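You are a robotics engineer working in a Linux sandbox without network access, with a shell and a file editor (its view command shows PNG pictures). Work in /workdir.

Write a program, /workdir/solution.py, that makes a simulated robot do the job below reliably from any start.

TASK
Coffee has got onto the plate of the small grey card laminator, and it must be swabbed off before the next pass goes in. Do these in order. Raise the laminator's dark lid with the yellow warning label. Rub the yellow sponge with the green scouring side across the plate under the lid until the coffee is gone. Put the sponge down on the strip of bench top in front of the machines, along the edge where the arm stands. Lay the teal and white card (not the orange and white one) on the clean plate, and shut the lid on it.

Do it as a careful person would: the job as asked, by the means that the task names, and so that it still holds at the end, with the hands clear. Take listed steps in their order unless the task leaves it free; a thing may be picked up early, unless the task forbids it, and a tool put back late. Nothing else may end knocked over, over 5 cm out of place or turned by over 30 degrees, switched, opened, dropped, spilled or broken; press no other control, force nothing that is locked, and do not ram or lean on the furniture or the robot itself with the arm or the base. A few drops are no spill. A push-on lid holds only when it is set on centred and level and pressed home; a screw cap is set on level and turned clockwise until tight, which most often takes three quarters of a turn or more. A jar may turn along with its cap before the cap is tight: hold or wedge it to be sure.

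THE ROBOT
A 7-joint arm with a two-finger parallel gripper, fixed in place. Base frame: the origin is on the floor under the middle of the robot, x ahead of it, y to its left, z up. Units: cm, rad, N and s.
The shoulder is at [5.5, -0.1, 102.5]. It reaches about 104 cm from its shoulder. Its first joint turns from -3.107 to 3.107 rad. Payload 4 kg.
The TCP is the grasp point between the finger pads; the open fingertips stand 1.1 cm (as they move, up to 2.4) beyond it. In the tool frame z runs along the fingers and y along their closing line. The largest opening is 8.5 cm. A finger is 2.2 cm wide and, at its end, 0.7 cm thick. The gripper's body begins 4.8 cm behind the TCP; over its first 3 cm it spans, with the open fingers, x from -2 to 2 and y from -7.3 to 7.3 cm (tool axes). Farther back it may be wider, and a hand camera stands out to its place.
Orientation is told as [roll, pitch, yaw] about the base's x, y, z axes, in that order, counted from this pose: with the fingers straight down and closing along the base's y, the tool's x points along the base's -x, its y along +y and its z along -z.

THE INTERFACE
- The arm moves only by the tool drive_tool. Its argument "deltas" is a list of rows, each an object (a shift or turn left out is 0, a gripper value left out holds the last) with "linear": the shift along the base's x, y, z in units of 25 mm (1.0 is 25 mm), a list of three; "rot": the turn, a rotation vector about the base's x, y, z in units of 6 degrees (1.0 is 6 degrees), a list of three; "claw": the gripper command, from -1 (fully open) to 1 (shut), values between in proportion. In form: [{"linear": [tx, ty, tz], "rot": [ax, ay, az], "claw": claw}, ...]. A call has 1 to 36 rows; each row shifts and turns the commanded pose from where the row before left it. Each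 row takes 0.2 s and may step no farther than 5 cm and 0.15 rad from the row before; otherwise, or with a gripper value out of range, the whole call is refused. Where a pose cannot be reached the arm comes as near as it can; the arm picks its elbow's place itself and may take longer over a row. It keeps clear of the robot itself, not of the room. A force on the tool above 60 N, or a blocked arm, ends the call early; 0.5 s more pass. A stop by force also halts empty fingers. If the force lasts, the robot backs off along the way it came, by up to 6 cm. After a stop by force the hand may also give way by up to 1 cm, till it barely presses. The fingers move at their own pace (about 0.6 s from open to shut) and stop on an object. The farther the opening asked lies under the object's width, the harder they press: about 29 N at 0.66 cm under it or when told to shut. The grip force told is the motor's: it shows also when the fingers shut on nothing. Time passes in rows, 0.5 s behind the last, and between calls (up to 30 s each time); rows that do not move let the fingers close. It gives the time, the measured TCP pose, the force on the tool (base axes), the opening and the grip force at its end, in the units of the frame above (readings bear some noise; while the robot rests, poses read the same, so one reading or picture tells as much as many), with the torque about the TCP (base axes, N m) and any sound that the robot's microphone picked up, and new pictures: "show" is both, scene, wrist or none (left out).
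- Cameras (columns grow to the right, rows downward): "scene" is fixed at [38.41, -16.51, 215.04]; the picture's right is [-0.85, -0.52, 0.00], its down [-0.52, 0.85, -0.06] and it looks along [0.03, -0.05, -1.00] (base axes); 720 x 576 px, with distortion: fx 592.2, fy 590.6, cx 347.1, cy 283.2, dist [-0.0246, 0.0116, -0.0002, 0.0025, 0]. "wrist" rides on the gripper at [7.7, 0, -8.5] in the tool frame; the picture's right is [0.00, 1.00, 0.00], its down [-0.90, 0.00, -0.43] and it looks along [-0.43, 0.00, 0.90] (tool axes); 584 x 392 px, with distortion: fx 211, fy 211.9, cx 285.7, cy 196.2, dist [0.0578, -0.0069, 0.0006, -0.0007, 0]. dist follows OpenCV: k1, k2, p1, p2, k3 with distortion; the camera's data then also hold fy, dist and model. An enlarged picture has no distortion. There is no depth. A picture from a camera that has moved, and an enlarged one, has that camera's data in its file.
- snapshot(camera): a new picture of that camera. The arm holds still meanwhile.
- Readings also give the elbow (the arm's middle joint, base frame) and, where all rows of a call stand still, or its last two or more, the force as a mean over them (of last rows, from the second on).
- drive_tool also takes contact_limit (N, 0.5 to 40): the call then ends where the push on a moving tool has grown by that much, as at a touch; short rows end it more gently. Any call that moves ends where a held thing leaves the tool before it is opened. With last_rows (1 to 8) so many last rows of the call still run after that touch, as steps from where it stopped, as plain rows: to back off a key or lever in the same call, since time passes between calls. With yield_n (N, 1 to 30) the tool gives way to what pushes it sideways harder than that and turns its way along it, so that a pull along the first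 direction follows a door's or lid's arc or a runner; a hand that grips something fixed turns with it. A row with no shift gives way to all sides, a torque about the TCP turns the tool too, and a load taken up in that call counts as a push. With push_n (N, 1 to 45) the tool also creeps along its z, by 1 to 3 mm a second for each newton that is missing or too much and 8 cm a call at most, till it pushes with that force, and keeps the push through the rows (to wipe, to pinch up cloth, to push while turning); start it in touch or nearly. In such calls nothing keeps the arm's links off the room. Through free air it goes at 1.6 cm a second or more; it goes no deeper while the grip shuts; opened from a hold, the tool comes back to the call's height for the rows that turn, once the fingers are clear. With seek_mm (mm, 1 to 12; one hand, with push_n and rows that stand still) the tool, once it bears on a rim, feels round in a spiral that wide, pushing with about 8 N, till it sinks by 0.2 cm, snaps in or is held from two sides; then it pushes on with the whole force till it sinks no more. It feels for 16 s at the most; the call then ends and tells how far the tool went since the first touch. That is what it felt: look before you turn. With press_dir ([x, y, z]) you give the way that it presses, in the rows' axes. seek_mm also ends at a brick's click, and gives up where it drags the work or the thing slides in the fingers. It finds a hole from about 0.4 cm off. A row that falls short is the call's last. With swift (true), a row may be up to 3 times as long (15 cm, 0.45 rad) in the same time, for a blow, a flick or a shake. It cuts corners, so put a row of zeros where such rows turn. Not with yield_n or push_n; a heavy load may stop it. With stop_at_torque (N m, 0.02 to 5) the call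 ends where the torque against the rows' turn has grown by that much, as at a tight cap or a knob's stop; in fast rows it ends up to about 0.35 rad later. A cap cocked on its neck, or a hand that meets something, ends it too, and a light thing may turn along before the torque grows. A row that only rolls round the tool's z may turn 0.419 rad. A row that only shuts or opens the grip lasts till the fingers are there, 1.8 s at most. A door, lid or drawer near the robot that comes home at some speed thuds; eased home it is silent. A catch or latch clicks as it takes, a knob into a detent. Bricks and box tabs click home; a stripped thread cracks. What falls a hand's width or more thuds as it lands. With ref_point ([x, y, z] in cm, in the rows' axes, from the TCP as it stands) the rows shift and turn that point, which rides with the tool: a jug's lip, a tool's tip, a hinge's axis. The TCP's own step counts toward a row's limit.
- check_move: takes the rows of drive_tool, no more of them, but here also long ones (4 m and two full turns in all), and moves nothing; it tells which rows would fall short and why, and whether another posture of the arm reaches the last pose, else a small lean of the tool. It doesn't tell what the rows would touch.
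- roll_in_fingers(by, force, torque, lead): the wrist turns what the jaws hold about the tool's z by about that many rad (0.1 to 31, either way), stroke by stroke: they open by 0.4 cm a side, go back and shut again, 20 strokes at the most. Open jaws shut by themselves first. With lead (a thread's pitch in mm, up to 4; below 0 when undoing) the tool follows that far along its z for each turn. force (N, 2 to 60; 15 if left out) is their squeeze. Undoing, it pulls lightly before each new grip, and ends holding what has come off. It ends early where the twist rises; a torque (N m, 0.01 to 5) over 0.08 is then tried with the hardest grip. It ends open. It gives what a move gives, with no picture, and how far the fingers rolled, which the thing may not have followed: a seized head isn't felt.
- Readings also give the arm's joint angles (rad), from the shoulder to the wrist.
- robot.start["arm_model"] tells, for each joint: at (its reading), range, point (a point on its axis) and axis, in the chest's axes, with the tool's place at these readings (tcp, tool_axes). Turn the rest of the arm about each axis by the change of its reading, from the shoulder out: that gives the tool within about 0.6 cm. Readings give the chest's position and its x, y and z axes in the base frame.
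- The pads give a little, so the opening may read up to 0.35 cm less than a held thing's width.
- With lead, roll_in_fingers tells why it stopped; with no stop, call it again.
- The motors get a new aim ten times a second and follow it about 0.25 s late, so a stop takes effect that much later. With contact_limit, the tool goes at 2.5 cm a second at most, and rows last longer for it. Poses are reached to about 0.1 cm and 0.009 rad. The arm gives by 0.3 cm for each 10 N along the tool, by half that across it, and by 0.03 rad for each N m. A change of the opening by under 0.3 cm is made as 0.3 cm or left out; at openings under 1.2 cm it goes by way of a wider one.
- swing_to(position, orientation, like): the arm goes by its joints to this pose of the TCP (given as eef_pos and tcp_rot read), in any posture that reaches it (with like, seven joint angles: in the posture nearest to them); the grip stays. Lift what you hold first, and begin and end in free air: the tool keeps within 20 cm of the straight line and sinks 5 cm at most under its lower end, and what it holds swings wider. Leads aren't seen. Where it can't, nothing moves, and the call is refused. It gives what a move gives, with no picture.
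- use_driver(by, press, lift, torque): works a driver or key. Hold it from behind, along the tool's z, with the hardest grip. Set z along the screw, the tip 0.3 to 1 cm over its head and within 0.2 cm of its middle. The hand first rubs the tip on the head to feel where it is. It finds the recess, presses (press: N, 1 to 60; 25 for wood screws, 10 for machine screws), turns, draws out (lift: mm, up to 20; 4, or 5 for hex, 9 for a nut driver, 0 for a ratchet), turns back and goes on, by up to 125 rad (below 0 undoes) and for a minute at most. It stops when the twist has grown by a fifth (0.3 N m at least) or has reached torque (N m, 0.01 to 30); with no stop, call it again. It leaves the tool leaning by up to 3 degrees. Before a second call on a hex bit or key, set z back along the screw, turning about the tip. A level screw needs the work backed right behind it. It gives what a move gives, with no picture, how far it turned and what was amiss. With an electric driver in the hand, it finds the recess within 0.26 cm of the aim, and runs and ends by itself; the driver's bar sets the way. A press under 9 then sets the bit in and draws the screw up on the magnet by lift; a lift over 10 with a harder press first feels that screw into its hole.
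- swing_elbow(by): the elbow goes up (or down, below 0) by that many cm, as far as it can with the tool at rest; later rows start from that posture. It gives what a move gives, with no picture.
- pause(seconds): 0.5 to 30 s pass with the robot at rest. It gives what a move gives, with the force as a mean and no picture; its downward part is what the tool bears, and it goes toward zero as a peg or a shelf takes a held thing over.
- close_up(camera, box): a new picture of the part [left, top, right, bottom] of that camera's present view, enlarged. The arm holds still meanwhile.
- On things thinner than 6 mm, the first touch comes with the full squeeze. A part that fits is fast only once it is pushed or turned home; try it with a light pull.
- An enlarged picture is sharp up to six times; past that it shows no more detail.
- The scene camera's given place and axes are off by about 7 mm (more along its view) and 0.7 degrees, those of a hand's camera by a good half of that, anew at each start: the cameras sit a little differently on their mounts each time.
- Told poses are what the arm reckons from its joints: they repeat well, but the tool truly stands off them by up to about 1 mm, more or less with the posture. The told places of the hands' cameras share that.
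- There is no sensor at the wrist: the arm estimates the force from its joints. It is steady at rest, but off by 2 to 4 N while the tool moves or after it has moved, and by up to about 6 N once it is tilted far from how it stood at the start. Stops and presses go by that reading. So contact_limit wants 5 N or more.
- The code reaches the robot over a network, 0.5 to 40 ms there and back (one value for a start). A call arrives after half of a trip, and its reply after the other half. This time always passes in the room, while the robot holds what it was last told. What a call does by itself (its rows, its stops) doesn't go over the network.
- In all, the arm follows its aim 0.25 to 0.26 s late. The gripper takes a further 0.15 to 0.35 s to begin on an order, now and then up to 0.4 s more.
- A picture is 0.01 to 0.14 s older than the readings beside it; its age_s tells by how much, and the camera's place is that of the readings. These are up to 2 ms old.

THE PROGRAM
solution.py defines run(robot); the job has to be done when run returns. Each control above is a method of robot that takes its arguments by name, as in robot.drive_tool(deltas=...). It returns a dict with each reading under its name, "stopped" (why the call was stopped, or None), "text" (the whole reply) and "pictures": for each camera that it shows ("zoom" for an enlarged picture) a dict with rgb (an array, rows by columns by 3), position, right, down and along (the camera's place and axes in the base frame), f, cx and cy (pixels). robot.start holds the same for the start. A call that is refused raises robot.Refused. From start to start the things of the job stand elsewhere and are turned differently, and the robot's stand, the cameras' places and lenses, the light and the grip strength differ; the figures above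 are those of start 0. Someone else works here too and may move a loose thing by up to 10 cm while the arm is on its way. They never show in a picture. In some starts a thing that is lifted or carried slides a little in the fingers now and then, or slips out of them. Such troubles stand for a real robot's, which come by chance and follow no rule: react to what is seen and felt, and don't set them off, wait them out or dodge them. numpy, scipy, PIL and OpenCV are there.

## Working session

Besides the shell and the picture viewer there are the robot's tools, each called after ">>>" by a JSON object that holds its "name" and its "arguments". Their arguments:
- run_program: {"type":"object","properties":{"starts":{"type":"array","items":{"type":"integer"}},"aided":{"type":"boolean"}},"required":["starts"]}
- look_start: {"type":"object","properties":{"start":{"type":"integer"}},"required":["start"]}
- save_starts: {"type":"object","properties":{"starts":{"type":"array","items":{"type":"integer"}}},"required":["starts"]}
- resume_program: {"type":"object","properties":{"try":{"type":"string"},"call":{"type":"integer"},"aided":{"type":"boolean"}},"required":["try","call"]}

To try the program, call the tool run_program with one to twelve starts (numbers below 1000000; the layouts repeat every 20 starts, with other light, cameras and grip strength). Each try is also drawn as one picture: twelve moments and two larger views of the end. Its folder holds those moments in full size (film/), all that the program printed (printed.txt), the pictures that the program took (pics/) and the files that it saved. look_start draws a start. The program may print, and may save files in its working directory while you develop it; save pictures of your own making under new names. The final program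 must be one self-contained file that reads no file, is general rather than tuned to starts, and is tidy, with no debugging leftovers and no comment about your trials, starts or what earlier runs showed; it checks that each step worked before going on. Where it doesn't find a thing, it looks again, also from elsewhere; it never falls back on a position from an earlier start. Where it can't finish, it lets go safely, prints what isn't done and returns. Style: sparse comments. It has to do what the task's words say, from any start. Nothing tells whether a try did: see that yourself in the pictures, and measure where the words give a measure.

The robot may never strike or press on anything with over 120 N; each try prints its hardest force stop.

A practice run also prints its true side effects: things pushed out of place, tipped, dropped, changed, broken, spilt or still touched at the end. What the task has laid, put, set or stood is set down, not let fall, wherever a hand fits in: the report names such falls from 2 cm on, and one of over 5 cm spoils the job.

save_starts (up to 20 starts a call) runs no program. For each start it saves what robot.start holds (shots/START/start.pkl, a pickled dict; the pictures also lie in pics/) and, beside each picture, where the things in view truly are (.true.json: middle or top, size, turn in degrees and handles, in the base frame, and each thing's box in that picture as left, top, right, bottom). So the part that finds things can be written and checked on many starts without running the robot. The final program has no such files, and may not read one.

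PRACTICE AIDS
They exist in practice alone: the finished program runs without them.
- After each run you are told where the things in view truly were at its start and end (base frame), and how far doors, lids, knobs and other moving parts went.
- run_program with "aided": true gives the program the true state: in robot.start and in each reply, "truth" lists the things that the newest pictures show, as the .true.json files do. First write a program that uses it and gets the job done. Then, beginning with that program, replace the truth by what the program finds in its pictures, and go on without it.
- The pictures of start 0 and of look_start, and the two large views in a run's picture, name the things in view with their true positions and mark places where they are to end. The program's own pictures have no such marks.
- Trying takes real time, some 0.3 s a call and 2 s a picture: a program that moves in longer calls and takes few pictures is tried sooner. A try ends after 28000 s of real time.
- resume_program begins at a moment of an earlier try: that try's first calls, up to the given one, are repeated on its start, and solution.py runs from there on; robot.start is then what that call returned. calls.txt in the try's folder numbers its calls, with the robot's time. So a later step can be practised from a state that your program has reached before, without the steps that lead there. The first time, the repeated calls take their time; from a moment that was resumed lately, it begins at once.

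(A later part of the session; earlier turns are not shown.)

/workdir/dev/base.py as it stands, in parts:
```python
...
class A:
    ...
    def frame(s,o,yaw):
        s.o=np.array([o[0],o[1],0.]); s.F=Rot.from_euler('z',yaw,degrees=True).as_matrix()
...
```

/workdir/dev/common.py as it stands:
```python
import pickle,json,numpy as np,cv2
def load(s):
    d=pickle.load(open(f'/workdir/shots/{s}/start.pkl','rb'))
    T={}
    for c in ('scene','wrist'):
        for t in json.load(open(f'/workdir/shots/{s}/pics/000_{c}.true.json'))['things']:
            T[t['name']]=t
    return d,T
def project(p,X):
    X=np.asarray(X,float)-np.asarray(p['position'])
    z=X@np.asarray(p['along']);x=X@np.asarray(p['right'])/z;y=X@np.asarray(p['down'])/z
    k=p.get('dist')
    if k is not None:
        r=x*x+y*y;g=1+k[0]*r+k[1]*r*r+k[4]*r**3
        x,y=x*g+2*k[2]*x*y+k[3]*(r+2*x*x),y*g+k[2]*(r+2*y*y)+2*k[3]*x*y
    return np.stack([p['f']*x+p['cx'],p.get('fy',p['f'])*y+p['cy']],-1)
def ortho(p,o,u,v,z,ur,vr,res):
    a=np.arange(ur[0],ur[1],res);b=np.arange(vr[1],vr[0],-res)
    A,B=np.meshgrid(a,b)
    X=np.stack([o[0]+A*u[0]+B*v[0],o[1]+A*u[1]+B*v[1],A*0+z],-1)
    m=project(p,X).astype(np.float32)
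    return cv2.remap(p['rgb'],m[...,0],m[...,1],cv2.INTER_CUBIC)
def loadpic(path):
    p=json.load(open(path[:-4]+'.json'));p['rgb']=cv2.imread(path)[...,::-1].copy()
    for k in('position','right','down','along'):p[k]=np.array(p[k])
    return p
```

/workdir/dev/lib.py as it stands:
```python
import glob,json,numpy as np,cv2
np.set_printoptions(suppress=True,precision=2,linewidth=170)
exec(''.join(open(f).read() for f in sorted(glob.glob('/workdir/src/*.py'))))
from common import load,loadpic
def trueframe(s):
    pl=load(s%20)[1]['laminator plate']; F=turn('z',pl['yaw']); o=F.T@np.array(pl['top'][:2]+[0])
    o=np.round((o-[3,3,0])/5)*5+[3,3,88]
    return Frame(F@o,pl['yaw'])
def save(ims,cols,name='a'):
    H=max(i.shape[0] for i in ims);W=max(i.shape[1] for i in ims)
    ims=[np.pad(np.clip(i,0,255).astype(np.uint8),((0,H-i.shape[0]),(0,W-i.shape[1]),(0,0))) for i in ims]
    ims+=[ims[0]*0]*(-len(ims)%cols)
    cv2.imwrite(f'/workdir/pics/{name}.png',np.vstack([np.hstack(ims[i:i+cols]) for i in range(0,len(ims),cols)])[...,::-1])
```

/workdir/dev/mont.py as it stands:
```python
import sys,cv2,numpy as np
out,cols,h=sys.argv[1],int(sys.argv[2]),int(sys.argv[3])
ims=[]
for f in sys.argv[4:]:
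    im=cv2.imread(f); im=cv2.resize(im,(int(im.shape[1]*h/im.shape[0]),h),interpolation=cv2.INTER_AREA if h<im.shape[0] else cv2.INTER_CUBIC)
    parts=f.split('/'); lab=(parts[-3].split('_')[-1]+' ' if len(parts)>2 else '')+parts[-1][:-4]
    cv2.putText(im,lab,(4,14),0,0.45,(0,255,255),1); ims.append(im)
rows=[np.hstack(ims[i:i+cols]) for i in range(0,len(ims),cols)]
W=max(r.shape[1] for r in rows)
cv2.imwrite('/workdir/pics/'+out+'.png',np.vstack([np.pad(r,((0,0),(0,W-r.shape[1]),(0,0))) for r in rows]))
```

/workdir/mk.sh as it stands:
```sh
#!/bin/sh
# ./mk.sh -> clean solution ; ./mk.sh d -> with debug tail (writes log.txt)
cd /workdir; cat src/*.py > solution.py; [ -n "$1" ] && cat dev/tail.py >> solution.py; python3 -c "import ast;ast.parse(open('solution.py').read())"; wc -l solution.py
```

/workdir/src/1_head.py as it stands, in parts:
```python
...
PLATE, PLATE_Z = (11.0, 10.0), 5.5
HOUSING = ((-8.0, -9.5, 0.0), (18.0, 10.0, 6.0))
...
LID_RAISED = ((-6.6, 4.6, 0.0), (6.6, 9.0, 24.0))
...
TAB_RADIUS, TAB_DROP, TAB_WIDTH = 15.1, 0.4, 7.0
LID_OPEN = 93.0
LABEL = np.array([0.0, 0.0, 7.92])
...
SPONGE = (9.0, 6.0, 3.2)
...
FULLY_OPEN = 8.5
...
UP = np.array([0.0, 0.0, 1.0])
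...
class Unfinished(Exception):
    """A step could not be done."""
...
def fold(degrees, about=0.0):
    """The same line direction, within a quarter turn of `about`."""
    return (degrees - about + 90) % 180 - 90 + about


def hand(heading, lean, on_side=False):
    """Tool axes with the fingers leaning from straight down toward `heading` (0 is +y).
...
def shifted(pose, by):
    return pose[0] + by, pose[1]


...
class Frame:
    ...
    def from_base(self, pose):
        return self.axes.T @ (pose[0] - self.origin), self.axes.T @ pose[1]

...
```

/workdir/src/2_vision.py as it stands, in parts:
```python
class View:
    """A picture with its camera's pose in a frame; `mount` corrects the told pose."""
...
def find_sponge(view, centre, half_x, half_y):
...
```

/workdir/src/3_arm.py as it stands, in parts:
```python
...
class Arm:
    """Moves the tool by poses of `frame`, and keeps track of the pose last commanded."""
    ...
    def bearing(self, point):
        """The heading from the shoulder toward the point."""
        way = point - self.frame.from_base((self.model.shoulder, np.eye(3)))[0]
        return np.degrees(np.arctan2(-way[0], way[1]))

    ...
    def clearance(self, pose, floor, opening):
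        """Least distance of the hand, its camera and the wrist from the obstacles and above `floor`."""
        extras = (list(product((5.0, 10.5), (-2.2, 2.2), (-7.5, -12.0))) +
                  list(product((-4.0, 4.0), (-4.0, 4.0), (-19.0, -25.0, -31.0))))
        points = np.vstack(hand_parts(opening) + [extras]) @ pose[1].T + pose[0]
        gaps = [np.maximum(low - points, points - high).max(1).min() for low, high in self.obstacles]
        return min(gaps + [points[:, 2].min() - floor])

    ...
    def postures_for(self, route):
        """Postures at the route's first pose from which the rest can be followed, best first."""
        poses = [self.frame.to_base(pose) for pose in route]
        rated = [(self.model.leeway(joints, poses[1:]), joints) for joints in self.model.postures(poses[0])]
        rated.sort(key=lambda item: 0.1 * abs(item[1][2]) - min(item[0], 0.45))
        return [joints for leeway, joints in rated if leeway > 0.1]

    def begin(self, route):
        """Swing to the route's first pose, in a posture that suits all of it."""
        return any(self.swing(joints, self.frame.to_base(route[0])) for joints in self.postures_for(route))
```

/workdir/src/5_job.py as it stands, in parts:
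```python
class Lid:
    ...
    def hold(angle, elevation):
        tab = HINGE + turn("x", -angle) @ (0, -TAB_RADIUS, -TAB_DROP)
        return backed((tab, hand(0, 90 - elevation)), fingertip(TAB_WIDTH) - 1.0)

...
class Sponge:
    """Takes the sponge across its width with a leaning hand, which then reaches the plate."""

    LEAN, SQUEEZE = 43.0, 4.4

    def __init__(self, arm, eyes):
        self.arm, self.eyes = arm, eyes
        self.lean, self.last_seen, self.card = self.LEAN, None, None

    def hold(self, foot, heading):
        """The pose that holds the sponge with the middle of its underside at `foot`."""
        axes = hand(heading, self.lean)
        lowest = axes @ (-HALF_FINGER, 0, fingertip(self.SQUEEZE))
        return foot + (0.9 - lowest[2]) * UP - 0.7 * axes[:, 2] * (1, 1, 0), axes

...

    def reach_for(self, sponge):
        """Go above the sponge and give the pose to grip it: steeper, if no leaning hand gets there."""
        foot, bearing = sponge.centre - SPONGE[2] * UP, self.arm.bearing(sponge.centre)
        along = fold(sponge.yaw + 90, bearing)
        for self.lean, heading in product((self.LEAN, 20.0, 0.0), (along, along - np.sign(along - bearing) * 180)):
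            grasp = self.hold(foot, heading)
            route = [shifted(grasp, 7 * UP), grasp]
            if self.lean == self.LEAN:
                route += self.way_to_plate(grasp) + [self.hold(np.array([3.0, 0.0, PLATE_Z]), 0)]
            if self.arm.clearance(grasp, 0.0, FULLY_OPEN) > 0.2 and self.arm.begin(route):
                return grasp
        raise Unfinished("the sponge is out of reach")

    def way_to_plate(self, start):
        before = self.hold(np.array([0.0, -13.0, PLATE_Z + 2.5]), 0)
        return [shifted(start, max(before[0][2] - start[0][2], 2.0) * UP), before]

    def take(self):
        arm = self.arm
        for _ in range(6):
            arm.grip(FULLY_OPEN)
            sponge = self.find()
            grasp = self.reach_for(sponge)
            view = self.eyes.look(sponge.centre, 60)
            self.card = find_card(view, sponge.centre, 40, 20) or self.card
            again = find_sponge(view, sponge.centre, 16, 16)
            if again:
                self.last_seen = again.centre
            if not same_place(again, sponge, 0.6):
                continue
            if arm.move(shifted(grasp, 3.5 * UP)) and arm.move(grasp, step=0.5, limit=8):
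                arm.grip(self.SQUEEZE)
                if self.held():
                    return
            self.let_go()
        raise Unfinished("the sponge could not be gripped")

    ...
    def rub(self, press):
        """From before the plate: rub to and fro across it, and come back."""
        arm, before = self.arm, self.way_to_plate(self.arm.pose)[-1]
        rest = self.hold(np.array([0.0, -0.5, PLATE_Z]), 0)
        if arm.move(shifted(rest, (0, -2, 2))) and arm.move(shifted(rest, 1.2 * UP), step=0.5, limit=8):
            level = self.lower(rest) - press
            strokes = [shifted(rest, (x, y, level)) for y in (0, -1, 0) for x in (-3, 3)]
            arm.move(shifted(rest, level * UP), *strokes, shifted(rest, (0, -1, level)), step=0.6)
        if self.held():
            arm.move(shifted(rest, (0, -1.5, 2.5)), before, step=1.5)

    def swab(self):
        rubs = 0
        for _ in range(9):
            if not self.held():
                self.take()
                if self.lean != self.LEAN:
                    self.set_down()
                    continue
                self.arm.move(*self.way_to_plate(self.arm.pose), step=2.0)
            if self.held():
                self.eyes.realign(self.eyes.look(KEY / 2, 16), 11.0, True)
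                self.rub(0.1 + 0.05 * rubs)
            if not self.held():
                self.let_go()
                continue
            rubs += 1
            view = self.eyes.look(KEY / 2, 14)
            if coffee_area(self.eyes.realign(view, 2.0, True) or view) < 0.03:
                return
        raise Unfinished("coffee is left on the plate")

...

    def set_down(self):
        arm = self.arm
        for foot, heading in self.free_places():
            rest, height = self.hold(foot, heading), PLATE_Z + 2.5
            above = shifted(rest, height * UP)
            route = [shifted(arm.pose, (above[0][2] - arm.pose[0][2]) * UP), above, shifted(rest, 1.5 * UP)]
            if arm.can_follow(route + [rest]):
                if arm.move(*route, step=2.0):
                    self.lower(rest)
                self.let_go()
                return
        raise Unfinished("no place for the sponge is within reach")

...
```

```bash
cd /workdir && cut -c1-190 runs/009_start0/log.txt | head -90; ls runs/009_start0/pics | grep png | tr '\n' ' '
```

```text
 swing True [ -2.41 -15.94  18.74] q[-1.56  0.28 -0.02  1.84 -0.95  0.29  1.15] dq0.02 
 swing True [-6.88 -4.28 14.23] q[-0.96  0.62  0.02  1.4   0.92  0.88 -1.56] dq0.02 
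 swing True [ -0.8  -10.06  14.24] q[-1.43  0.43 -0.02  1.69 -0.21  0.31  0.28] dq0.03 
 swing True [  6.1  -12.65  12.08] q[-1.81  0.67  0.02  1.46 -1.13  0.92  1.82] dq0.02 
 swing True [  5.   -15.28   9.5 ] q[-1.9   0.72  0.03  1.78 -1.68  1.02  2.44] dq0.03 
SURVEY [ 24.8  -71.41  88.  ] 224.49 mount [-0.19 -0.08 -0.71 -0.12 -0.15  0.54] scene [ 0.22 -2.08  0.  ] | [-0.01 -0.01  5.5 ] 0.5 t
turn_to.grip8.5 t42 [  5.07 -15.29   9.46] e[-0.   -0.    0.02] F[-0.5  0.3  3.4] w8.52/0.1 | -0.0  
 swing True [  0.03 -14.49  11.67] q[-1.58  0.71  0.42  1.97 -1.95  1.35  2.55] dq0.02 
turn_to.move t44 [  0.01 -12.51   8.63] e[ 0.01  0.01 -0.05] F[ 1.1 -1.5  3.7] w8.52/0.1 | -0.0  
 realign True [ 24.8  -71.41  88.  ] 224.49 | [-0.01 -0.01  5.5 ] 0.5 t
turn_to.move t48 [-0.08 -8.65  7.58] e[-0.08  0.01 -0.07] F[0.1 0.1 2.6] w8.52/0.0 | -0.0  
turn_to.grip6.6 t49 [ 0.11 -8.77  7.62] e[ 0.11 -0.12 -0.03] F[ 3.4 -1.8  2.6] w7.01/17.7 | -0.0  
turn_to.move t52 [ 0.09 -7.69 13.61] e[ 0.09 -0.21 -0.24] F[-0.1 -4.2 -1.8] w7.01/17.7 | 22.2  
turn_to.grip8.5 t54 [ 0.09 -7.67 13.65] e[ 0.09 -0.19 -0.2 ] F[-0.6 -0.1  0.9] w8.47/0.0 | 22.3  
turn_to.move t56 [ 0.01 -7.63 13.72] e[ 0.01 -0.04  0.08] F[-0.1  0.8  2.9] w8.47/0.0 | 22.3  
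turn_to.grip6.6 t57 [ 0.11 -7.71 13.63] e[ 0.11 -0.12 -0.01] F[2.5 1.6 2. ] w7.01/17.2 | 22.2  
turn_to.move t60 [ 0.08 -4.33 18.83] e[ 0.08 -0.19 -0.1 ] F[ 2.7 -3.4  0.5] w7.01/17.5 | 44.8  
turn_to.grip8.5 t61 [-0.09 -4.18 18.95] e[-0.09 -0.04  0.02] F[ 1.5 -1.2  1. ] w8.52/0.1 | 44.9  
turn_to.move t63 [-0.08 -4.28 18.75] e[-0.08 -0.04  0.02] F[ 0.2 -1.1  1.8] w8.52/0.0 | 44.9  
turn_to.grip6.6 t65 [ 0.08 -4.36 18.72] e[ 0.08 -0.12 -0.01] F[2.6 0.8 2.8] w7.01/17.3 | 44.8  
turn_to.move t68 [ 0.03  0.78 22.25] e[ 0.03 -0.17 -0.03] F[ 4.5 -1.   0.3] w7.01/17.6 | 67.6  
turn_to.grip8.5 t69 [ 0.03  0.79 22.25] e[ 0.03 -0.15 -0.03] F[ 0.6 -0.1  0.5] w8.52/0.0 | 67.6  
turn_to.move t71 [-0.07  0.81 22.17] e[-0.07 -0.03  0.09] F[1.3 0.9 0.8] w8.52/0.0 | 67.6  
turn_to.grip6.6 t72 [ 0.05  0.75 22.13] e[ 0.05 -0.09  0.05] F[4.4 0.9 1.6] w6.96/17.3 | 67.6  
turn_to.move t76 [-0.    6.83 23.39] e[-0.   -0.11  0.03] F[ 1.1 -1.8  2. ] w7.01/17.6 | 90.5  
turn_to.grip8.5 t77 [-0.14  6.88 23.37] e[-0.14 -0.06  0.01] F[-0.8  0.1  2.1] w8.52/0.1 | 90.6  
turn_to.grip8.5 t77 [-0.11  6.87 23.37] e[-0.11 -0.07  0.01] F[-0.8  0.1  2.1] w8.52/0.1 | 90.6  
turn_to.move t79 [-0.2  -0.74 29.77] e[-0.07 -0.11  0.07] F[0.3 1.1 1.8] w8.52/0.0 | 90.6  
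 swing True [ -0.35 -12.43  12.32] q[-1.59  0.43  0.01  1.81 -1.27  0.42  1.62] dq0.01 
 realign True [ 24.8  -71.41  88.  ] 224.49 | [ 0.06 -0.08  5.5 ] 0.5 t
take.grip8.5 t84 [ -0.31 -12.44  12.29] e[ 0.02  0.01 -0.02] F[1.2 0.2 1.2] w8.52/0.0 | [-13.43 -25.79   1.6 ] 0.0 t91.2  
 swing True [-11.77 -33.87  20.06] q[-1.57 -0.07  0.07  1.92 -0.26  0.93  0.64] dq0.08 
 edge True [  0.   -31.11   0.  ] 0.00
 swing True [-15.85 -34.35  13.52] q[-1.52 -0.08  0.06  2.14 -0.32  0.72  0.72] dq0.07 
 edge True [ -0.05 -31.18   0.  ] -0.09
SEARCH find_sponge [-13.58 -25.69   3.2 ] 68.7 s0.89 | [-13.43 -25.79   1.6 ] 0.0 t91.2
 swing True [-13.68 -25.9   10.28] q[-1.39  0.18  0.01  1.95 -0.13  0.68  0.32] dq0.01 
 same True [ 0.1  -0.05  0.  ] -0.5 s0.91
take.move t96 [-13.65 -25.93   6.76] e[ 0.02 -0.02 -0.04] F[0.3 1.6 1.3] w8.52/0.0 | [-13.43 -25.79   1.6 ] 0.0 t91.2  
take.move t98 [-13.69 -25.87   3.26] e[-0.02  0.04 -0.04] F[0.1 0.2 2.1] w8.52/0.2 | [-13.43 -25.79   1.6 ] 0.0 t91.2  
take.grip4.4 t100 [-13.61 -25.9    3.49] e[0.07 0.01 0.19] F[ 0.1 -0.7  4.9] w4.51/6.6 | [-13.5  -25.58   1.6 ] 0.0 t91.2  
set_down.move t104 [-24.53 -25.95   4.77] e[ 0.01 -0.07 -0.03] F[-0.9  1.1  3.2] w4.49/4.6 | [-24.53 -25.54   2.4 ] 0.0 t92.3  
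lower.move STOP t107 [-24.43 -25.83   3.44] e[ 0.11  0.05 -0.  ] F[0.6 0.6 5.3] w4.56/6.4 | [-24.46 -25.47   1.6 ] 0.0 t91.2 stopped in row 11: the force on the tool changed by as much as wa
let_go.grip8.5 t108 [-24.4  -25.83   3.45] e[0.14 0.04 0.01] F[ 0.4 -0.5  1.9] w8.52/0.0 | [-24.46 -25.61   1.6 ] 0.0 t91.2  
let_go.move t110 [-24.36 -25.88   9.35] e[ 0.04 -0.04 -0.1 ] F[1.  0.6 0.4] w8.52/0.1 | [-24.46 -25.61   1.6 ] 0.0 t91.2  
take.grip8.5 t110 [-24.38 -25.88   9.32] e[ 0.02 -0.05 -0.13] F[0.8 0.6 0.4] w8.52/0.2 | [-24.46 -25.61   1.6 ] 0.0 t91.2  
 swing True [-24.68 -34.81  10.33] q[-1.36 -0.15  0.05  2.32 -0.39  0.63  0.87] dq0.05 
 edge True [  0.03 -31.25   0.  ] 0.06
SEARCH find_sponge [-24.39 -25.68   3.2 ] 90.0 s0.91 | [-24.46 -25.61   1.6 ] 0.0 t91.2
 swing True [-24.42 -25.87  10.24] q[-1.26  0.09 -0.05  2.05 -0.22  0.69  0.57] dq0.05 
 same True [-0.16  0.08  0.  ] 0.0 s0.91
take.move t118 [-24.39 -25.91   6.76] e[ 0.    0.01 -0.04] F[0.6 1.  2. ] w8.52/0.0 | [-24.46 -25.61   1.6 ] 0.0 t91.2  
take.move t120 [-24.38 -25.9    3.23] e[ 0.01  0.02 -0.07] F[-0.6 -0.3  0.5] w8.52/0.2 | [-24.46 -25.61   1.6 ] 0.0 t91.2  
take.grip4.4 t122 [-24.34 -25.9    3.51] e[0.05 0.02 0.21] F[-0.1 -1.6  4.8] w4.32/6.6 | [-24.39 -25.54   1.6 ] 0.0 t91.3  
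set_down.move t127 [-47.03 -26.01   4.81] e[-0.06  0.03  0.01] F[0.1 1.2 1.2] w4.56/4.7 | [-47.02 -25.6    2.5 ] 0.0 t92.3  
lower.move STOP t130 [-47.04 -25.92   3.5 ] e[-0.07  0.12  0.  ] F[ 0.1 -0.6  4.4] w4.61/6.8 | [-47.09 -25.53   1.6 ] 0.0 t91.2 stopped in row 11: the force on the tool changed by as much as
let_go.grip8.5 t131 [-47.01 -25.97   3.35] e[-0.04  0.06 -0.15] F[1.4 0.7 1.5] w8.47/0.0 | [-47.02 -25.74   1.6 ] 0.0 t91.2  
let_go.move t132 [-47.05 -25.98   9.26] e[-0.04 -0.01 -0.09] F[1.7 1.  0.3] w8.47/0.1 | [-47.02 -25.74   1.6 ] 0.0 t91.2  
take.grip8.5 t133 [-47.05 -25.95   9.22] e[-0.04  0.02 -0.13] F[1.7 1.  0.3] w8.47/0.0 | [-47.02 -25.74   1.6 ] 0.0 t91.2  
 swing True [-42.46 -33.6   10.34] q[-0.86 -0.16 -0.02  2.33 -0.4   0.65  0.86] dq0.02 
 edge True [  0.  -31.5   0. ] 0.00
SEARCH find_sponge [-46.92 -25.69   3.2 ] -90.0 s0.89 | [-47.02 -25.74   1.6 ] 0.0 t91.2
 swing True [-46.96 -25.95  10.3 ] q[-0.43  0.07  0.01  2.07  0.19  0.68 -0.48] dq0.01 
 same True [-0.2   0.01  0.  ] -0.6 s0.92
take.move t147 [-46.91 -25.93   6.82] e[ 0.01 -0.    0.02] F[-0.4  0.3  1.2] w8.47/0.0 | [-47.02 -25.74   1.6 ] 0.0 t91.2  
take.move t149 [-46.93 -25.88   3.26] e[-0.01  0.05 -0.04] F[ 0.4 -0.3  1.2] w8.47/0.1 | [-47.02 -25.74   1.6 ] 0.0 t91.2  
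take.grip4.4 t151 [-46.96 -25.89   3.46] e[-0.04  0.03  0.16] F[ 1.  -0.3  6.3] w4.56/7.1 | [-47.02 -25.6    1.6 ] 0.0 t91.2  
set_down.move t157 [-18.51 -26.31   4.8 ] e[-0.01 -0.08 -0.  ] F[0.1 0.6 2.6] w4.49/4.6 | [-18.45 -25.91   2.5 ] 0.0 t92.3  
lower.move STOP t160 [-18.43 -26.19   3.36] e[ 0.07  0.04 -0.  ] F[0.1 0.2 5. ] w4.56/7.0 | [-18.45 -25.77   1.6 ] 0.0 t91.2 stopped in row 11: the force on the tool changed by as much as wa
let_go.grip8.5 t161 [-18.42 -26.21   3.38] e[0.08 0.03 0.02] F[0.9 0.8 0.7] w8.52/0.1 | [-18.45 -25.91   1.6 ] 0.0 t91.2  
let_go.move t163 [-18.47 -26.27   9.25] e[-0.05 -0.06 -0.13] F[-0.6  1.4  0.2] w8.52/0.1 | [-18.45 -25.91   1.6 ] 0.0 t91.2  
take.grip8.5 t164 [-18.45 -26.28   9.21] e[-0.03 -0.07 -0.17] F[-0.5  1.3  0.1] w8.52/0.1 | [-18.45 -25.91   1.6 ] 0.0 t91.2  
 swing True [-20.   -35.04  10.38] q[-1.45 -0.1   0.08  2.28 -0.39  0.62  0.84] dq0.08 
 edge True [  0.  -31.2   0. ] 0.00
SEARCH find_sponge [-18.37 -26.07   3.2 ] 90.0 s0.88 | [-18.45 -25.91   1.6 ] 0.0 t91.2
 swing True [-18.35 -26.28  10.32] q[-1.36  0.15  0.03  1.98 -0.29  0.74  0.79] dq0.03 
 same True [-0.14  0.1   0.  ] -0.7 s0.92
take.move t171 [-18.34 -26.33   6.77] e[ 0.03 -0.02 -0.03] F[0.1 1.4 2.6] w8.52/0.1 | [-18.45 -25.91   1.6 ] 0.0 t91.2  
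take.move t174 [-18.35 -26.3    3.25] e[ 0.03  0.   -0.05] F[0.4 1.4 2.1] w8.52/0.0 | [-18.45 -25.91   1.6 ] 0.0 t91.2  
take.grip4.4 t175 [-18.33 -26.3    3.45] e[0.04 0.   0.15] F[ 1.5 -1.6  4.9] w4.51/6.6 | [-18.31 -25.91   1.6 ] 0.0 t91.2  
set_down.move t179 [-28.98 -25.91   4.79] e[ 0.02  0.03 -0.01] F[0.9 0.1 1.8] w4.49/5.0 | [-28.99 -25.37   2.5 ] 0.0 t92.3  
lower.move STOP t182 [-28.93 -25.87   3.52] e[ 0.07  0.06 -0.  ] F[-0.3  0.1  4.1] w4.51/5.8 | [-28.99 -25.37   1.6 ] 0.0 t91.2 stopped in row 10: the force on the tool changed by as much as
let_go.grip8.5 t183 [-28.94 -25.94   3.43] e[ 0.06 -0.   -0.09] F[-0.2  1.9  1.5] w8.52/0.2 | [-28.99 -25.65   1.6 ] 0.0 t91.2  
let_go.move t184 [-28.94 -25.94   9.36] e[ 0.    0.   -0.07] F[0.6 1.6 0.7] w8.52/0.1 | [-28.99 -25.65   1.6 ] 0.0 t91.2  
take.grip8.5 t185 [-28.94 -25.95   9.31] e[ 0.   -0.01 -0.12] F[0.6 1.7 0.8] w8.52/0.1 | [-28.99 -25.65   1.6 ] 0.0 t91.2  
 swing True [-28.28 -34.81  10.35] q[-1.24 -0.18  0.07  2.34 -0.39  0.65  0.87] dq0.08 
 edge True [  0.01 -31.29   0.  ] 0.01
SEARCH find_sponge [-28.9  -25.55   3.2 ] -90.0 s0.86 | [-28.99 -25.65   1.6 ] 0.0 t91.2
 swing True [-28.92 -25.75  10.3 ] q[-1.15  0.06 -0.08  2.09 -0.15  0.66  0.38] dq0.08 
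 same True [-0.17 -0.07  0.  ] -0.9 s0.92
000_scene.png 000_wrist.png 004_zoom.png 009_zoom.png 014_zoom.png 019_zoom.png 023_zoom.png 029_zoom.png 055_zoom.png 060_wrist.png 063_zoom.png 067_wrist.png 072_scene.png 082_zoom.png 085_wrist.png 090_scene.png 100_zoom.png 103_wrist.png 108_scene.png 117_zoom.png 121_wrist.png 125_scene.png 134_zoom.png 137_wrist.png 142_scene.png 151_zoom.png 155_wrist.png 159_scene.png 168_zoom.png 171_wrist.png 175_scene.png 183_zoom.png 187_wrist.png 191_scene.png 200_zoom.png 203_wrist.png 207_scene.png 
```

```bash
cd /workdir/dev && cat > t3.py <<'E'
from lib import *
import pickle,time
for s in range(20):
  st,T=load(s)
  class R: start=st
  arm=Arm(R); arm.frame=trueframe(s); arm.obstacles=[HOUSING,LID_RAISED]
  v=View(st['pictures']['scene'],arm.frame)
  sp=find_sponge(v,(-15,-24),36,20) or find_sponge(View(st['pictures']['wrist'],arm.frame,opening=8.5),(-15,-24),36,20)
  c=arm.frame.from_base((np.array(T['sponge']['centre'] if 'centre' in T['sponge'] else T['sponge']['middle']),np.eye(3)))[0] if 'sponge' in T else None
  if sp is None: print(s,None,c); continue
  S=Sponge(arm,None); foot=c*(1,1,0); bearing=arm.bearing(foot); along=fold(sp.yaw+90,bearing)
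  out=[]
  for S.lean in (50,43,38,34,30):
    o=''
    for heading in (along, along - np.sign(along - bearing) * 180):
      grasp=S.hold(foot,heading)
      end=S.hold(np.array([3.0, 0.0, PLATE_Z]), 0)
      route=[shifted(grasp,7*UP),grasp]+S.way_to_plate(grasp)+[end]
      o+=f"{len(arm.postures_for(route))}({len(arm.postures_for([grasp]))})"
    out.append(f"{S.lean}:{o} p{len(arm.postures_for([end]))} c{arm.clearance(end,0,4.4):.1f}")
  print(s,foot[:2],arm.frame.from_base((arm.model.shoulder,np.eye(3)))[0][:2].round(),round(along-bearing),*out)
E
python3 t3.py
```

```text
0 [-13.7  -25.64] [-37. -64.] 10 50:0(0)0(0) p5 c0.4 43:0(0)0(0) p5 c0.4 38:5(5)0(2) p5 c0.4 34:5(5)0(3) p5 c0.4 30:5(5)0(3) p5 c-0.4
1 [-17.09 -27.72] [-37. -58.] -70 50:1(5)4(4) p5 c0.4 43:5(5)5(4) p5 c0.4 38:5(5)5(5) p5 c0.4 34:5(5)5(5) p5 c0.4 30:5(5)5(5) p5 c-0.4
2 [-12.88 -19.78] [-47. -64.] 32 50:5(5)0(0) p5 c0.4 43:5(5)0(0) p5 c0.4 38:5(5)0(0) p5 c0.4 34:5(5)0(0) p5 c0.4 30:5(5)0(0) p5 c-0.4
3 [-22.8 -25.5] [-42. -63.] -55 50:1(5)3(4) p5 c0.4 43:5(5)4(4) p5 c0.4 38:5(5)4(5) p5 c0.4 34:5(5)5(5) p5 c0.4 30:5(5)5(5) p5 c-0.4
4 [-19.9  -24.87] [-42. -64.] -22 50:0(0)0(0) p5 c0.4 43:5(4)0(1) p5 c0.4 38:5(5)0(3) p5 c0.4 34:5(5)1(3) p5 c0.4 30:5(5)3(3) p5 c-0.4
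5 [-18.01 -24.73] [-37. -64.] 34 50:5(5)0(2) p5 c0.4 43:5(5)0(4) p5 c0.4 38:5(5)3(4) p5 c0.4 34:5(5)4(4) p5 c0.4 30:5(5)4(4) p5 c-0.4
6 [-11.3 -18.8] [-43. -62.] -79 50:3(5)4(4) p5 c0.4 43:5(5)4(5) p5 c0.4 38:5(5)5(5) p5 c0.4 34:5(5)5(5) p5 c0.4 30:5(5)5(5) p5 c-0.4
7 [-13.25 -20.48] [-42. -64.] -65 50:3(5)2(3) p5 c0.4 43:5(5)3(4) p5 c0.4 38:5(5)4(5) p5 c0.4 34:5(5)4(5) p5 c0.4 30:5(5)5(5) p5 c-0.4
8 [ -7.5 -22.1] [-43. -61.] 44 50:5(5)0(0) p5 c0.4 43:5(5)0(0) p5 c0.4 38:5(5)0(1) p5 c0.4 34:5(5)0(4) p5 c0.4 30:5(5)0(5) p5 c-0.4
9 [-18.34 -25.2 ] [-42. -68.] 64 50:5(5)3(4) p5 c0.4 43:5(5)3(4) p5 c0.4 38:5(5)4(5) p5 c0.4 34:5(5)5(5) p5 c0.4 30:5(5)5(5) p5 c-0.4
10 [-24.23 -26.42] [-37. -64.] -58 50:1(5)4(4) p5 c0.4 43:5(5)4(4) p5 c0.4 38:5(5)4(4) p5 c0.4 34:5(5)5(4) p5 c0.4 30:5(5)5(5) p5 c-0.4
11 [-18.98 -23.15] [-42. -69.] -73 50:4(5)3(4) p5 c0.4 43:5(5)4(5) p5 c0.4 38:5(5)4(5) p5 c0.4 34:5(5)5(5) p5 c0.4 30:5(5)5(5) p5 c-0.4
12 [-29.2 -29.4] [-43. -57.] -67 50:0(4)4(4) p5 c0.4 43:5(5)4(4) p5 c0.4 38:5(5)4(4) p5 c0.4 34:5(5)4(4) p5 c0.4 30:5(5)5(5) p5 c-0.4
13 [-17.66 -26.49] [-37. -64.] -8 50:0(0)0(0) p5 c0.4 43:0(0)0(1) p5 c0.4 38:0(0)0(3) p5 c0.4 34:5(5)1(3) p5 c0.4 30:5(5)2(3) p5 c-0.4
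14 [ -7.7 -22.6] [-37. -57.] 28 50:4(4)0(0) p5 c0.4 43:4(5)0(3) p5 c0.4 38:5(5)0(3) p5 c0.4 34:5(5)0(3) p5 c0.4 30:5(5)0(3) p5 c-0.4
15 [-28.12 -26.63] [-37. -64.] -52 50:0(5)3(4) p5 c0.4 43:5(5)4(4) p5 c0.4 38:5(5)4(4) p5 c0.4 34:5(5)4(4) p5 c0.4 30:5(5)4(4) p5 c-0.4
16 [-27.46 -24.  ] [-42. -69.] 9 50:0(0)0(0) p5 c0.4 43:4(4)0(0) p5 c0.4 38:5(4)0(0) p5 c0.4 34:5(5)0(2) p5 c0.4 30:5(5)0(3) p5 c-0.4
17 [-18.29 -28.21] [-37. -59.] -51 50:0(5)4(4) p5 c0.4 43:5(5)4(4) p5 c0.4 38:5(5)4(4) p5 c0.4 34:5(5)4(4) p5 c0.4 30:5(5)4(4) p5 c-0.4
18 [ -8.71 -18.29] [-47. -64.] 86 50:5(5)4(5) p5 c0.4 43:5(5)4(5) p5 c0.4 38:5(5)5(5) p5 c0.4 34:5(5)5(5) p5 c0.4 30:5(5)5(5) p5 c-0.4
19 [-18.27 -26.3 ] [-42. -59.] 3 50:0(0)0(0) p5 c0.4 43:0(0)0(2) p5 c0.4 38:0(0)0(3) p5 c0.4 34:0(1)0(3) p5 c0.4 30:5(5)1(3) p5 c-0.4
```

```bash
cd /workdir && python3 - <<'E'
p='src/5_job.py';s=open(p).read()
s=s.replace("""    LEAN, SQUEEZE = 43.0, 4.4
""","""    RUBBING_LEANS, STEEP_LEANS, SQUEEZE = (43.0, 37.0), (20.0, 0.0), 4.4
""")
s=s.replace("self.lean, self.last_seen, self.card = self.LEAN, None, None","self.lean, self.last_seen, self.card = None, None, None")
s=s.replace('''    def hold(self, foot, heading):
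        """The pose that holds the sponge with the middle of its underside at `foot`."""
        axes = hand(heading, self.lean)
''','''    def hold(self, foot, heading, lean):
        """The pose that holds the sponge with the middle of its underside at `foot`."""
        axes = hand(heading, lean)
''')
a=s.index("    def reach_for(self, sponge):"); b=s.index("    def take(self):")
s=s[:a]+'''    def way_to_plate(self, start, lean):
        before = self.hold(np.array([0.0, -13.0, PLATE_Z + 2.5]), 0, lean)
        return [shifted(start, max(before[0][2] - start[0][2], 2.0) * UP), before]

    def route(self, foot, heading, lean):
        """From above the sponge to the grip on it and, with a leaning hand, on to the plate."""
        grasp = self.hold(foot, heading, lean)
        onward = self.way_to_plate(grasp, lean) + [self.hold(np.array([3.0, 0.0, PLATE_Z]), 0, lean)]
        return [shifted(grasp, 7 * UP), grasp] + onward * (lean in self.RUBBING_LEANS)

    def reach_for(self, sponge):
        """Go above the sponge and give the pose to grip it: a steep one, if no leaning hand gets there."""
        foot, bearing = sponge.centre - SPONGE[2] * UP, self.arm.bearing(sponge.centre)
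        along = fold(sponge.yaw + 90, bearing)
        headings = [along] + [along - np.sign(along - bearing) * 180] * int(abs(along - bearing) > 60)
        for self.lean, heading in product(self.RUBBING_LEANS + self.STEEP_LEANS, headings):
            route = self.route(foot, heading, self.lean)
            if self.arm.clearance(route[1], 0.0, FULLY_OPEN) > 0.2 and self.arm.begin(route):
                return route[1]
        raise Unfinished("the sponge is out of reach")

'''+s[b:]
s=s.replace("self.way_to_plate(self.arm.pose)","self.way_to_plate(self.arm.pose, self.lean)")
s=s.replace("rest = self.hold(np.array([0.0, -0.5, PLATE_Z]), 0)","rest = self.hold(np.array([0.0, -0.5, PLATE_Z]), 0, self.lean)")
s=s.replace("""                if self.lean != self.LEAN:
                    self.set_down()
""","""                if self.lean in self.STEEP_LEANS:
                    self.set_down(to_regrip=True)
""")
s=s.replace("""    def set_down(self):
""","""    def set_down(self, to_regrip=False):
""")
s=s.replace("""            rest, height = self.hold(foot, heading), PLATE_Z + 2.5
""","""            if to_regrip and not arm.postures_for(self.route(foot, heading, self.RUBBING_LEANS[0])):
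                continue
            rest, height = self.hold(foot, heading, self.lean), PLATE_Z + 2.5
""")
open(p,'w').write(s)
p='src/1_head.py';s=open(p).read()
s=s.replace("LID_OPEN = 93.0","LID_OPEN = 95.0")
open(p,'w').write(s)
E
./mk.sh d
```

```text
1185 solution.py
```

>>> {"name": "run_program", "arguments": {"starts": [0], "aided": true}}

```text
start 0: the program ran to its end; ended at 186 s after 136 calls; force stops 0; side effects: none; picture: runs/010_start0/film.png
truly, at the start (base frame, cm): card laminator hot lid middle [24.8, -71.5, 94.9], turned to -0.0 degrees (shut 0.0, open 95.0); sponge middle [16.3, -43.6, 89.6]; binding bench front top [72.5, 12.4, 88.0], turned -135.0 degrees; archive pass middle [5.5, -49.3, 88.0], turned 176.0 degrees; laminator plate top [24.8, -71.4, 93.5], turned -135.0 degrees
truly, at the end (base frame, cm): card laminator hot lid middle [29.2, -75.9, 102.8], turned to 92.9 degrees (shut 0.0, open 95.0); sponge middle [22.9, -70.9, 95.1]; binding bench front top [72.5, 12.4, 88.0], turned -135.0 degrees; archive pass middle [5.5, -49.3, 88.0], turned 176.0 degrees; laminator plate top [24.7, -71.4, 93.5], turned -135.0 degrees; card laminator start key middle [14.0, -77.9, 93.8], slid to -0.0 (shut 0.0, open 0.2); card laminator middle [21.6, -75.3, 91.8], turned -135.0 degrees; card laminator power switch middle [9.9, -72.7, 91.0], slid to 0.0 (shut 0.0, open 1.2); card laminator plug middle [31.4, -97.8, 103.0], turned -135.0 degrees; card laminator cord middle [29.9, -92.4, 91.1]; shelf card middle [-5.3, -65.4, 88.0], turned -144.0 degrees; cover drawer middle [13.5, -63.2, 74.0], slid to 0.0 (shut 0.0, open 34.3)
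truly, parts that move: card laminator hot lid turns from 0 (shut) to 95 (open) degrees: -0 at the start, -0 to 93 on the way, 92.9 at the end; card laminator power switch slides from 0 (shut) to 12 (open) mm: 0 at the start, 0 to 0 on the way, 0 at the end; card laminator start key slides from 0 (shut) to 2 (open) mm: -0 at the start, -0 to -0 on the way, -0 at the end; cover drawer slides from 0 (shut) to 343 (open) mm: 0 at the start, 0 to 0 on the way, 0 at the end; electric stapler magazine cover turns from 0 (shut) to 95 (open) degrees: -0 at the start, -0 to -0 on the way, -0 at the end; pencil drawer slides from 0 (shut) to 343 (open) mm: 0 at the start, 0 to 0 on the way, 0 at the end
Stopped, as coffee is left on the plate. Not done: swab the plate, put the sponge down, lay the card on the plate, shut the lid.
```

```bash
cd /workdir && cut -c1-190 runs/010_start0/log.txt | sed -n '36,60p'; grep COFFEE runs/010_start0/log.txt; ls runs/010_start0/pics | grep png | tr '\n' ' '; cd runs/010_start0/pics; python3 /workdir/dev/mont.py a 3 392 $(ls *zoom.png | sed -n '7p;9,13p')
```

```text
SEARCH find_sponge [-13.51 -25.73   3.2 ] 69.5 s0.89 | [-13.55 -25.69   1.58] 0.0 t91.2
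 swing True [-13.72 -26.15  10.27] q[-1.38  0.08  0.1   2.24 -0.79  0.29  1.04] dq0.10 
 same True [-0.09 -0.    0.  ] -1.3 s0.91
take.move t97 [-13.66 -26.08   6.75] e[-0.    0.05 -0.03] F[1.7 0.1 2.8] w8.52/0.0 | [-13.55 -25.69   1.58] 0.0 t91.2  
take.move t99 [-13.63 -26.12   3.23] e[ 0.04 -0.   -0.05] F[0.2 0.5 2.3] w8.52/0.1 | [-13.55 -25.69   1.58] 0.0 t91.2  
take.grip4.4 t100 [-13.63 -26.15   3.39] e[ 0.04 -0.03  0.11] F[ 0.2 -2.   6.3] w4.51/5.9 | [-13.41 -25.55   1.58] 0.0 t91.2  
swab.move t105 [ -0.03 -13.36  11.28] e[-0.03  0.06 -0.  ] F[ 0.2 -0.1  0.5] w4.61/4.0 | [ -0.03 -12.62   9.08] 0.0 t98.9  
 realign True [ 24.77 -71.38  88.02] 224.76 | [ 0.06 -0.04  5.48] 0.2 t
rub.move t107 [-0.07 -3.73 10.8 ] e[-0.07 -0.81  0.02] F[0.6 0.9 1.4] w4.61/5.3 | [-0.07 -3.01  8.58] 0.0 t98.4  
rub.move STOP t109 [-0.08 -2.21 10.  ] e[0. 0. 0.] F[-0.3 -0.1  2.2] w4.61/4.6 | [-0.08 -1.45  7.78] 0.0 t97.6  
rub.move STOP t110 [-0.1  -2.22 10.17] e[0. 0. 0.] F[-0.4  0.4  1.2] w4.61/4.9 | [-0.08 -1.45  7.98] 0.0 t97.8  
 realign False [ 24.77 -71.38  88.02] 224.76 | [ 0.06 -0.04  5.48] 0.2 t
COFFEE 41.458
 realign False [ 24.77 -71.38  88.02] 224.76 | [ 0.06 -0.04  5.48] 0.2 t
rub.move t113 [-0.06 -2.38 10.2 ] e[-0.06  0.54 -0.58] F[ 0.4 -0.1  0.3] w4.61/4.5 | [-0.07 -1.59  7.98] 0.0 t97.8  
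rub.move t114 [-0.04 -1.93 10.05] e[-0.04 -1.    0.07] F[ 0.6 -0.4  2.1] w4.61/4.5 | [-0.08 -1.17  7.78] 0.0 t97.6  
lower.move STOP t116 [ 0.03 -1.98  9.03] e[ 0.03 -1.05 -0.01] F[0.9 1.6 3.4] w4.51/5.7 | [-0.01 -1.24  7.08] 0.0 t96.8 stopped in row 9: the force on the tool changed by as much as was asked
rub.move t120 [ 0.49 -1.94  8.92] e[ 0.49 -0.02  0.04] F[-2.9  0.2  3.8] w4.51/5.6 | [ 0.28 -1.24  7.08] 0.0 t96.8  
rub.move STOP t121 [ 0.82 -2.44 10.14] e[0. 0. 0.] F[1.4 0.6 2.4] w4.49/4.8 | [ 0.84 -1.66  7.88] 0.0 t97.7  
 realign False [ 24.77 -71.38  88.02] 224.76 | [ 0.06 -0.04  5.48] 0.2 t
COFFEE 43.522
 realign False [ 24.77 -71.38  88.02] 224.76 | [ 0.06 -0.04  5.48] 0.2 t
rub.move t124 [-0.03 -2.93 10.8 ] e[-0.03 -0.01  0.02] F[ 1.6 -0.2  1.2] w4.49/4.4 | [-0.07 -2.16  8.58] 0.0 t98.4  
rub.move STOP t125 [-0.04 -2.94 10.78] e[0. 0. 0.] F[ 1.4 -0.3  1.3] w4.49/4.6 | [-0.07 -2.16  8.48] 0.0 t98.4  
rub.move STOP t126 [-0.13 -2.8  10.87] e[0. 0. 0.] F[ 2.3 -0.6  1.6] w4.49/4.1 | [-0.14 -2.09  8.58] 0.0 t98.5  
COFFEE 41.458
COFFEE 43.522
COFFEE 41.576
COFFEE 45.989
COFFEE 44.106
COFFEE 46.662
COFFEE 44.563
COFFEE 44.480
COFFEE 43.069
000_scene.png 000_wrist.png 004_zoom.png 009_zoom.png 014_zoom.png 019_zoom.png 023_zoom.png 029_zoom.png 056_zoom.png 061_wrist.png 064_zoom.png 068_wrist.png 076_zoom.png 081_zoom.png 084_zoom.png 093_zoom.png 095_zoom.png 101_zoom.png 103_zoom.png 111_zoom.png 113_zoom.png 117_zoom.png 119_zoom.png 128_zoom.png 130_zoom.png 134_zoom.png 136_zoom.png 145_zoom.png 148_zoom.png 157_zoom.png 
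```

View /workdir/pics/a.png

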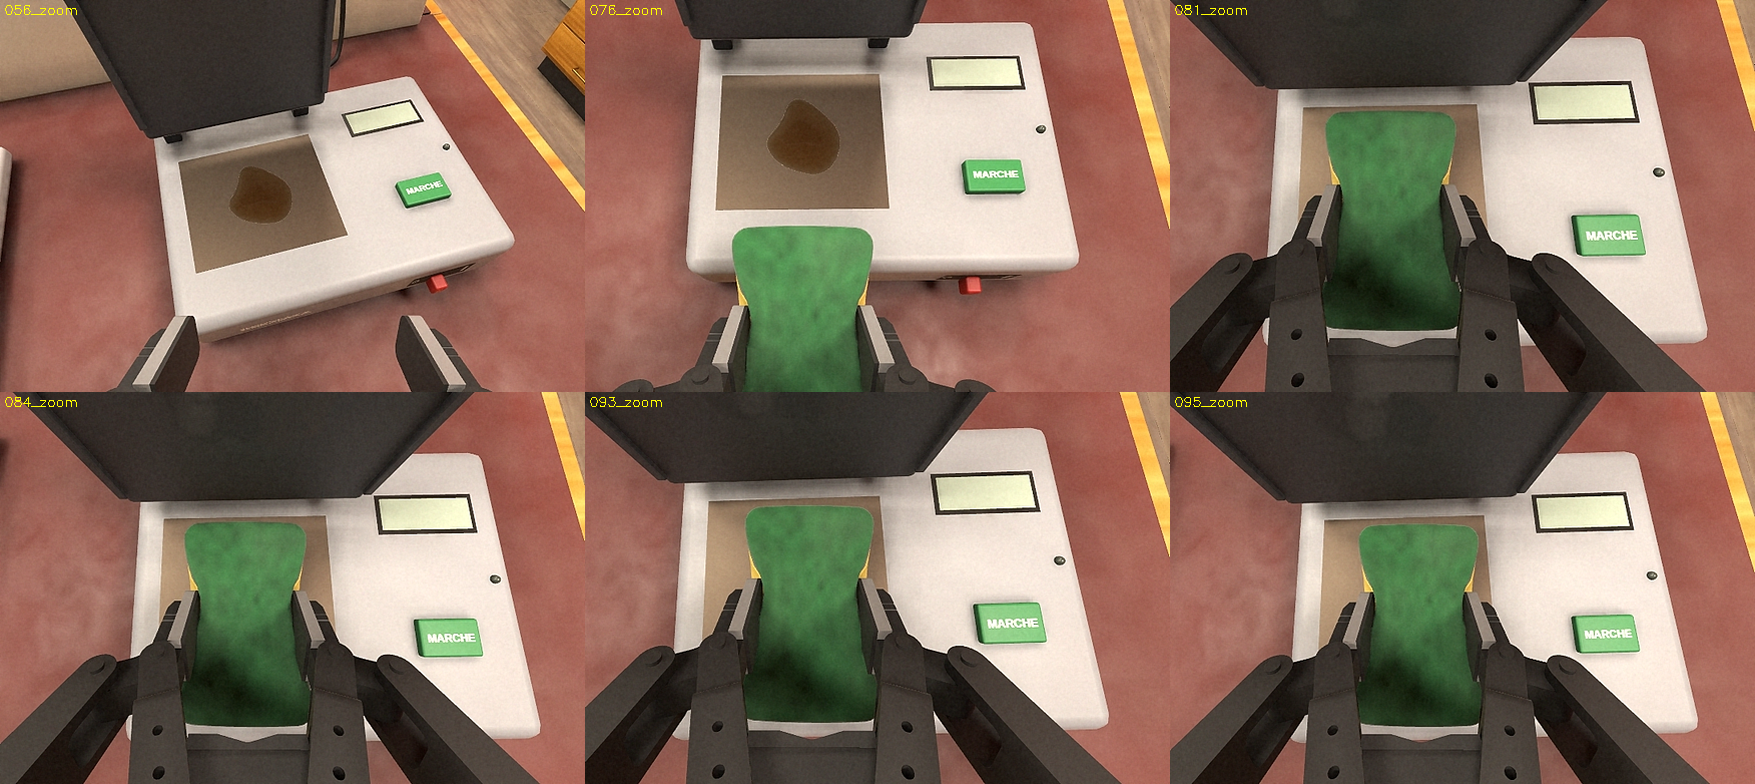

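```bash
cd /workdir && python3 - <<'E'
p='dev/tail.py';s=open(p).read()
s=s.replace("""{(l['stopped'] or '')[:90]} {l.get('sound', '')}\"""","""{(l['stopped'] or '')[:60]} {l.get('sound', '')}" + (f" q{a.joints}" if who != 'turn_to' else '') + (' TEXT ' + l['text'][:300].replace(chr(10), ' / ') if 'short' in l['text'] or 'reach' in l['text'] else '')""")
open(p,'w').write(s)
E
./mk.sh d; sed -n 55,70p runs/010_start0/calls.txt
```

```text
1185 solution.py
55 96.6 s drive_tool
56 98.7 s drive_tool
57 100.2 s drive_tool
58 104.6 s drive_tool
59 105.6 s pause
60 105.7 s close_up
61 107.3 s drive_tool
62 108.8 s drive_tool
63 109.6 s drive_tool
64 110.6 s pause
65 110.6 s close_up
66 111.7 s pause
67 111.7 s close_up
68 112.7 s drive_tool
69 113.6 s drive_tool
70 116.0 s drive_tool
```

>>> {"name": "run_program", "arguments": {"starts": [0], "aided": true}}

```text
start 0: the program ran to its end; ended at 435 s after 250 calls; force stops 0; side effects: none; picture: runs/011_start0/film.png
truly, at the start (base frame, cm): card laminator hot lid middle [24.8, -71.5, 94.9], turned to -0.0 degrees (shut 0.0, open 95.0); sponge middle [16.3, -43.6, 89.6]; binding bench front top [72.5, 12.4, 88.0], turned -135.0 degrees; archive pass middle [5.5, -49.3, 88.0], turned 176.0 degrees; laminator plate top [24.8, -71.4, 93.5], turned -135.0 degrees
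truly, at the end (base frame, cm): card laminator hot lid middle [24.8, -71.5, 94.9], turned to -0.0 degrees (shut 0.0, open 95.0); sponge middle [20.1, -40.1, 89.6]; binding bench front top [72.5, 12.4, 88.0], turned -135.0 degrees; laminator plate top [24.7, -71.4, 93.5], turned -135.0 degrees; card laminator power switch middle [9.9, -72.7, 91.0], slid to 0.0 (shut 0.0, open 1.2); card laminator start key middle [14.0, -77.9, 93.8], slid to -0.0 (shut 0.0, open 0.2); card laminator middle [21.6, -75.3, 91.8], turned -135.0 degrees; cover drawer middle [13.5, -63.2, 74.0], slid to 0.0 (shut 0.0, open 34.3); card laminator plug middle [31.4, -97.8, 103.0], turned -135.0 degrees; card laminator cord middle [29.9, -92.4, 91.1]
truly, parts that move: card laminator hot lid turns from 0 (shut) to 95 (open) degrees: -0 at the start, -0 to 94.7 on the way, -0 at the end; card laminator power switch slides from 0 (shut) to 12 (open) mm: 0 at the start, 0 to 0 on the way, 0 at the end; card laminator start key slides from 0 (shut) to 2 (open) mm: -0 at the start, -0 to -0 on the way, -0 at the end; cover drawer slides from 0 (shut) to 343 (open) mm: 0 at the start, 0 to 0 on the way, 0 at the end; electric stapler magazine cover turns from 0 (shut) to 95 (open) degrees: -0 at the start, -0 to -0 on the way, -0 at the end; pencil drawer slides from 0 (shut) to 343 (open) mm: 0 at the start, 0 to 0 on the way, 0 at the end; electric stapler staple key slides from 0 (shut) to 2 (open) mm: -0 at the start, -0 to -0 on the way, -0 at the end
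The job is done.
```

```bash
cd /workdir && cut -c1-520 runs/011_start0/log.txt | sed -n '37,50p'
```

```text
 swing True [-13.56 -26.27  10.25] q[-1.43  0.08  0.06  2.24 -0.8   0.29  1.05] dq0.06 
 same True [-0.2   0.08  0.  ] -0.7 s0.92
take.move t94 [-13.58 -26.26   6.76] e[-0.04 -0.01 -0.02] F[ 0.7 -0.6  1.8] w8.52/0.0 | [-13.41 -25.83   1.63] 0.0 t91.2   q[-1.75  0.18 -0.31  2.3  -1.23  0.14  1.49]
take.move t97 [-13.54 -26.23   3.25] e[ 0.    0.02 -0.03] F[1.4 0.  2.3] w8.52/0.0 | [-13.41 -25.83   1.63] 0.0 t91.2   q[-1.57  0.26 -0.11  2.36 -2.12  0.19  2.4 ]
take.grip4.4 t98 [-13.52 -26.27   3.44] e[ 0.02 -0.02  0.16] F[ 0.5 -1.1  6.4] w4.51/5.9 | [-13.35 -25.62   1.63] 0.0 t91.2   q[-1.59  0.26 -0.13  2.36 -2.1   0.18  2.37]
swab.move t102 [  0.05 -13.5   11.24] e[ 0.05 -0.08 -0.04] F[ 0.  -0.8  1.1] w4.56/4.5 | [  0.04 -12.83   9.03] 0.0 t98.8   q[-1.67  0.52 -0.03  1.55 -0.7   0.74  1.29]
 realign True [ 24.82 -71.43  87.97] 224.45 | [ 0.06 -0.11  5.53] 0.5 t
rub.move t105 [ 0.04 -3.04 10.76] e[ 0.04 -0.12 -0.02] F[0.3 0.9 1.3] w4.56/4.0 | [ 0.01 -2.3   8.53] 0.0 t98.3   q[-1.49  0.69  0.04  1.26 -0.63  0.78  1.07]
rub.move t107 [ 0.02 -0.95 10.  ] e[ 0.02 -0.03  0.02] F[0.3 0.1 1.1] w4.56/4.0 | [-0.01 -0.18  7.83] 0.0 t97.5   q[-1.46  0.73  0.04  1.2  -0.62  0.78  1.04]
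lower.move STOP t109 [ 0.05 -0.93  8.98] e[ 0.05 -0.01 -0.  ] F[-0.6  0.3  5.5] w4.51/5.7 | [-0.01 -0.18  7.13] 0.0 t96.7 stopped in row 9: the force on the tool changed by as much a  q[-1.47  0.74  0.03  1.22 -0.63  0.75  1.06]
rub.move t123 [ 0.17 -2.09  8.97] e[ 0.17 -0.17  0.09] F[3.1 0.3 4.1] w4.51/5.6 | [ 0.35 -1.23  7.13] 0.0 t96.8   q[-1.49  0.72  0.01  1.26 -0.63  0.73  1.08]
rub.move t126 [ -0.02 -13.51  11.21] e[-0.02 -0.09 -0.07] F[-0.   1.1  0.3] w4.49/4.5 | [ -0.03 -12.76   9.03] 0.0 t98.8   q[-1.69  0.53 -0.05  1.54 -0.69  0.74  1.29]
 realign True [ 24.82 -71.43  87.97] 224.45 | [ 0.06 -0.11  5.53] 0.5 t
COFFEE 0.000
```

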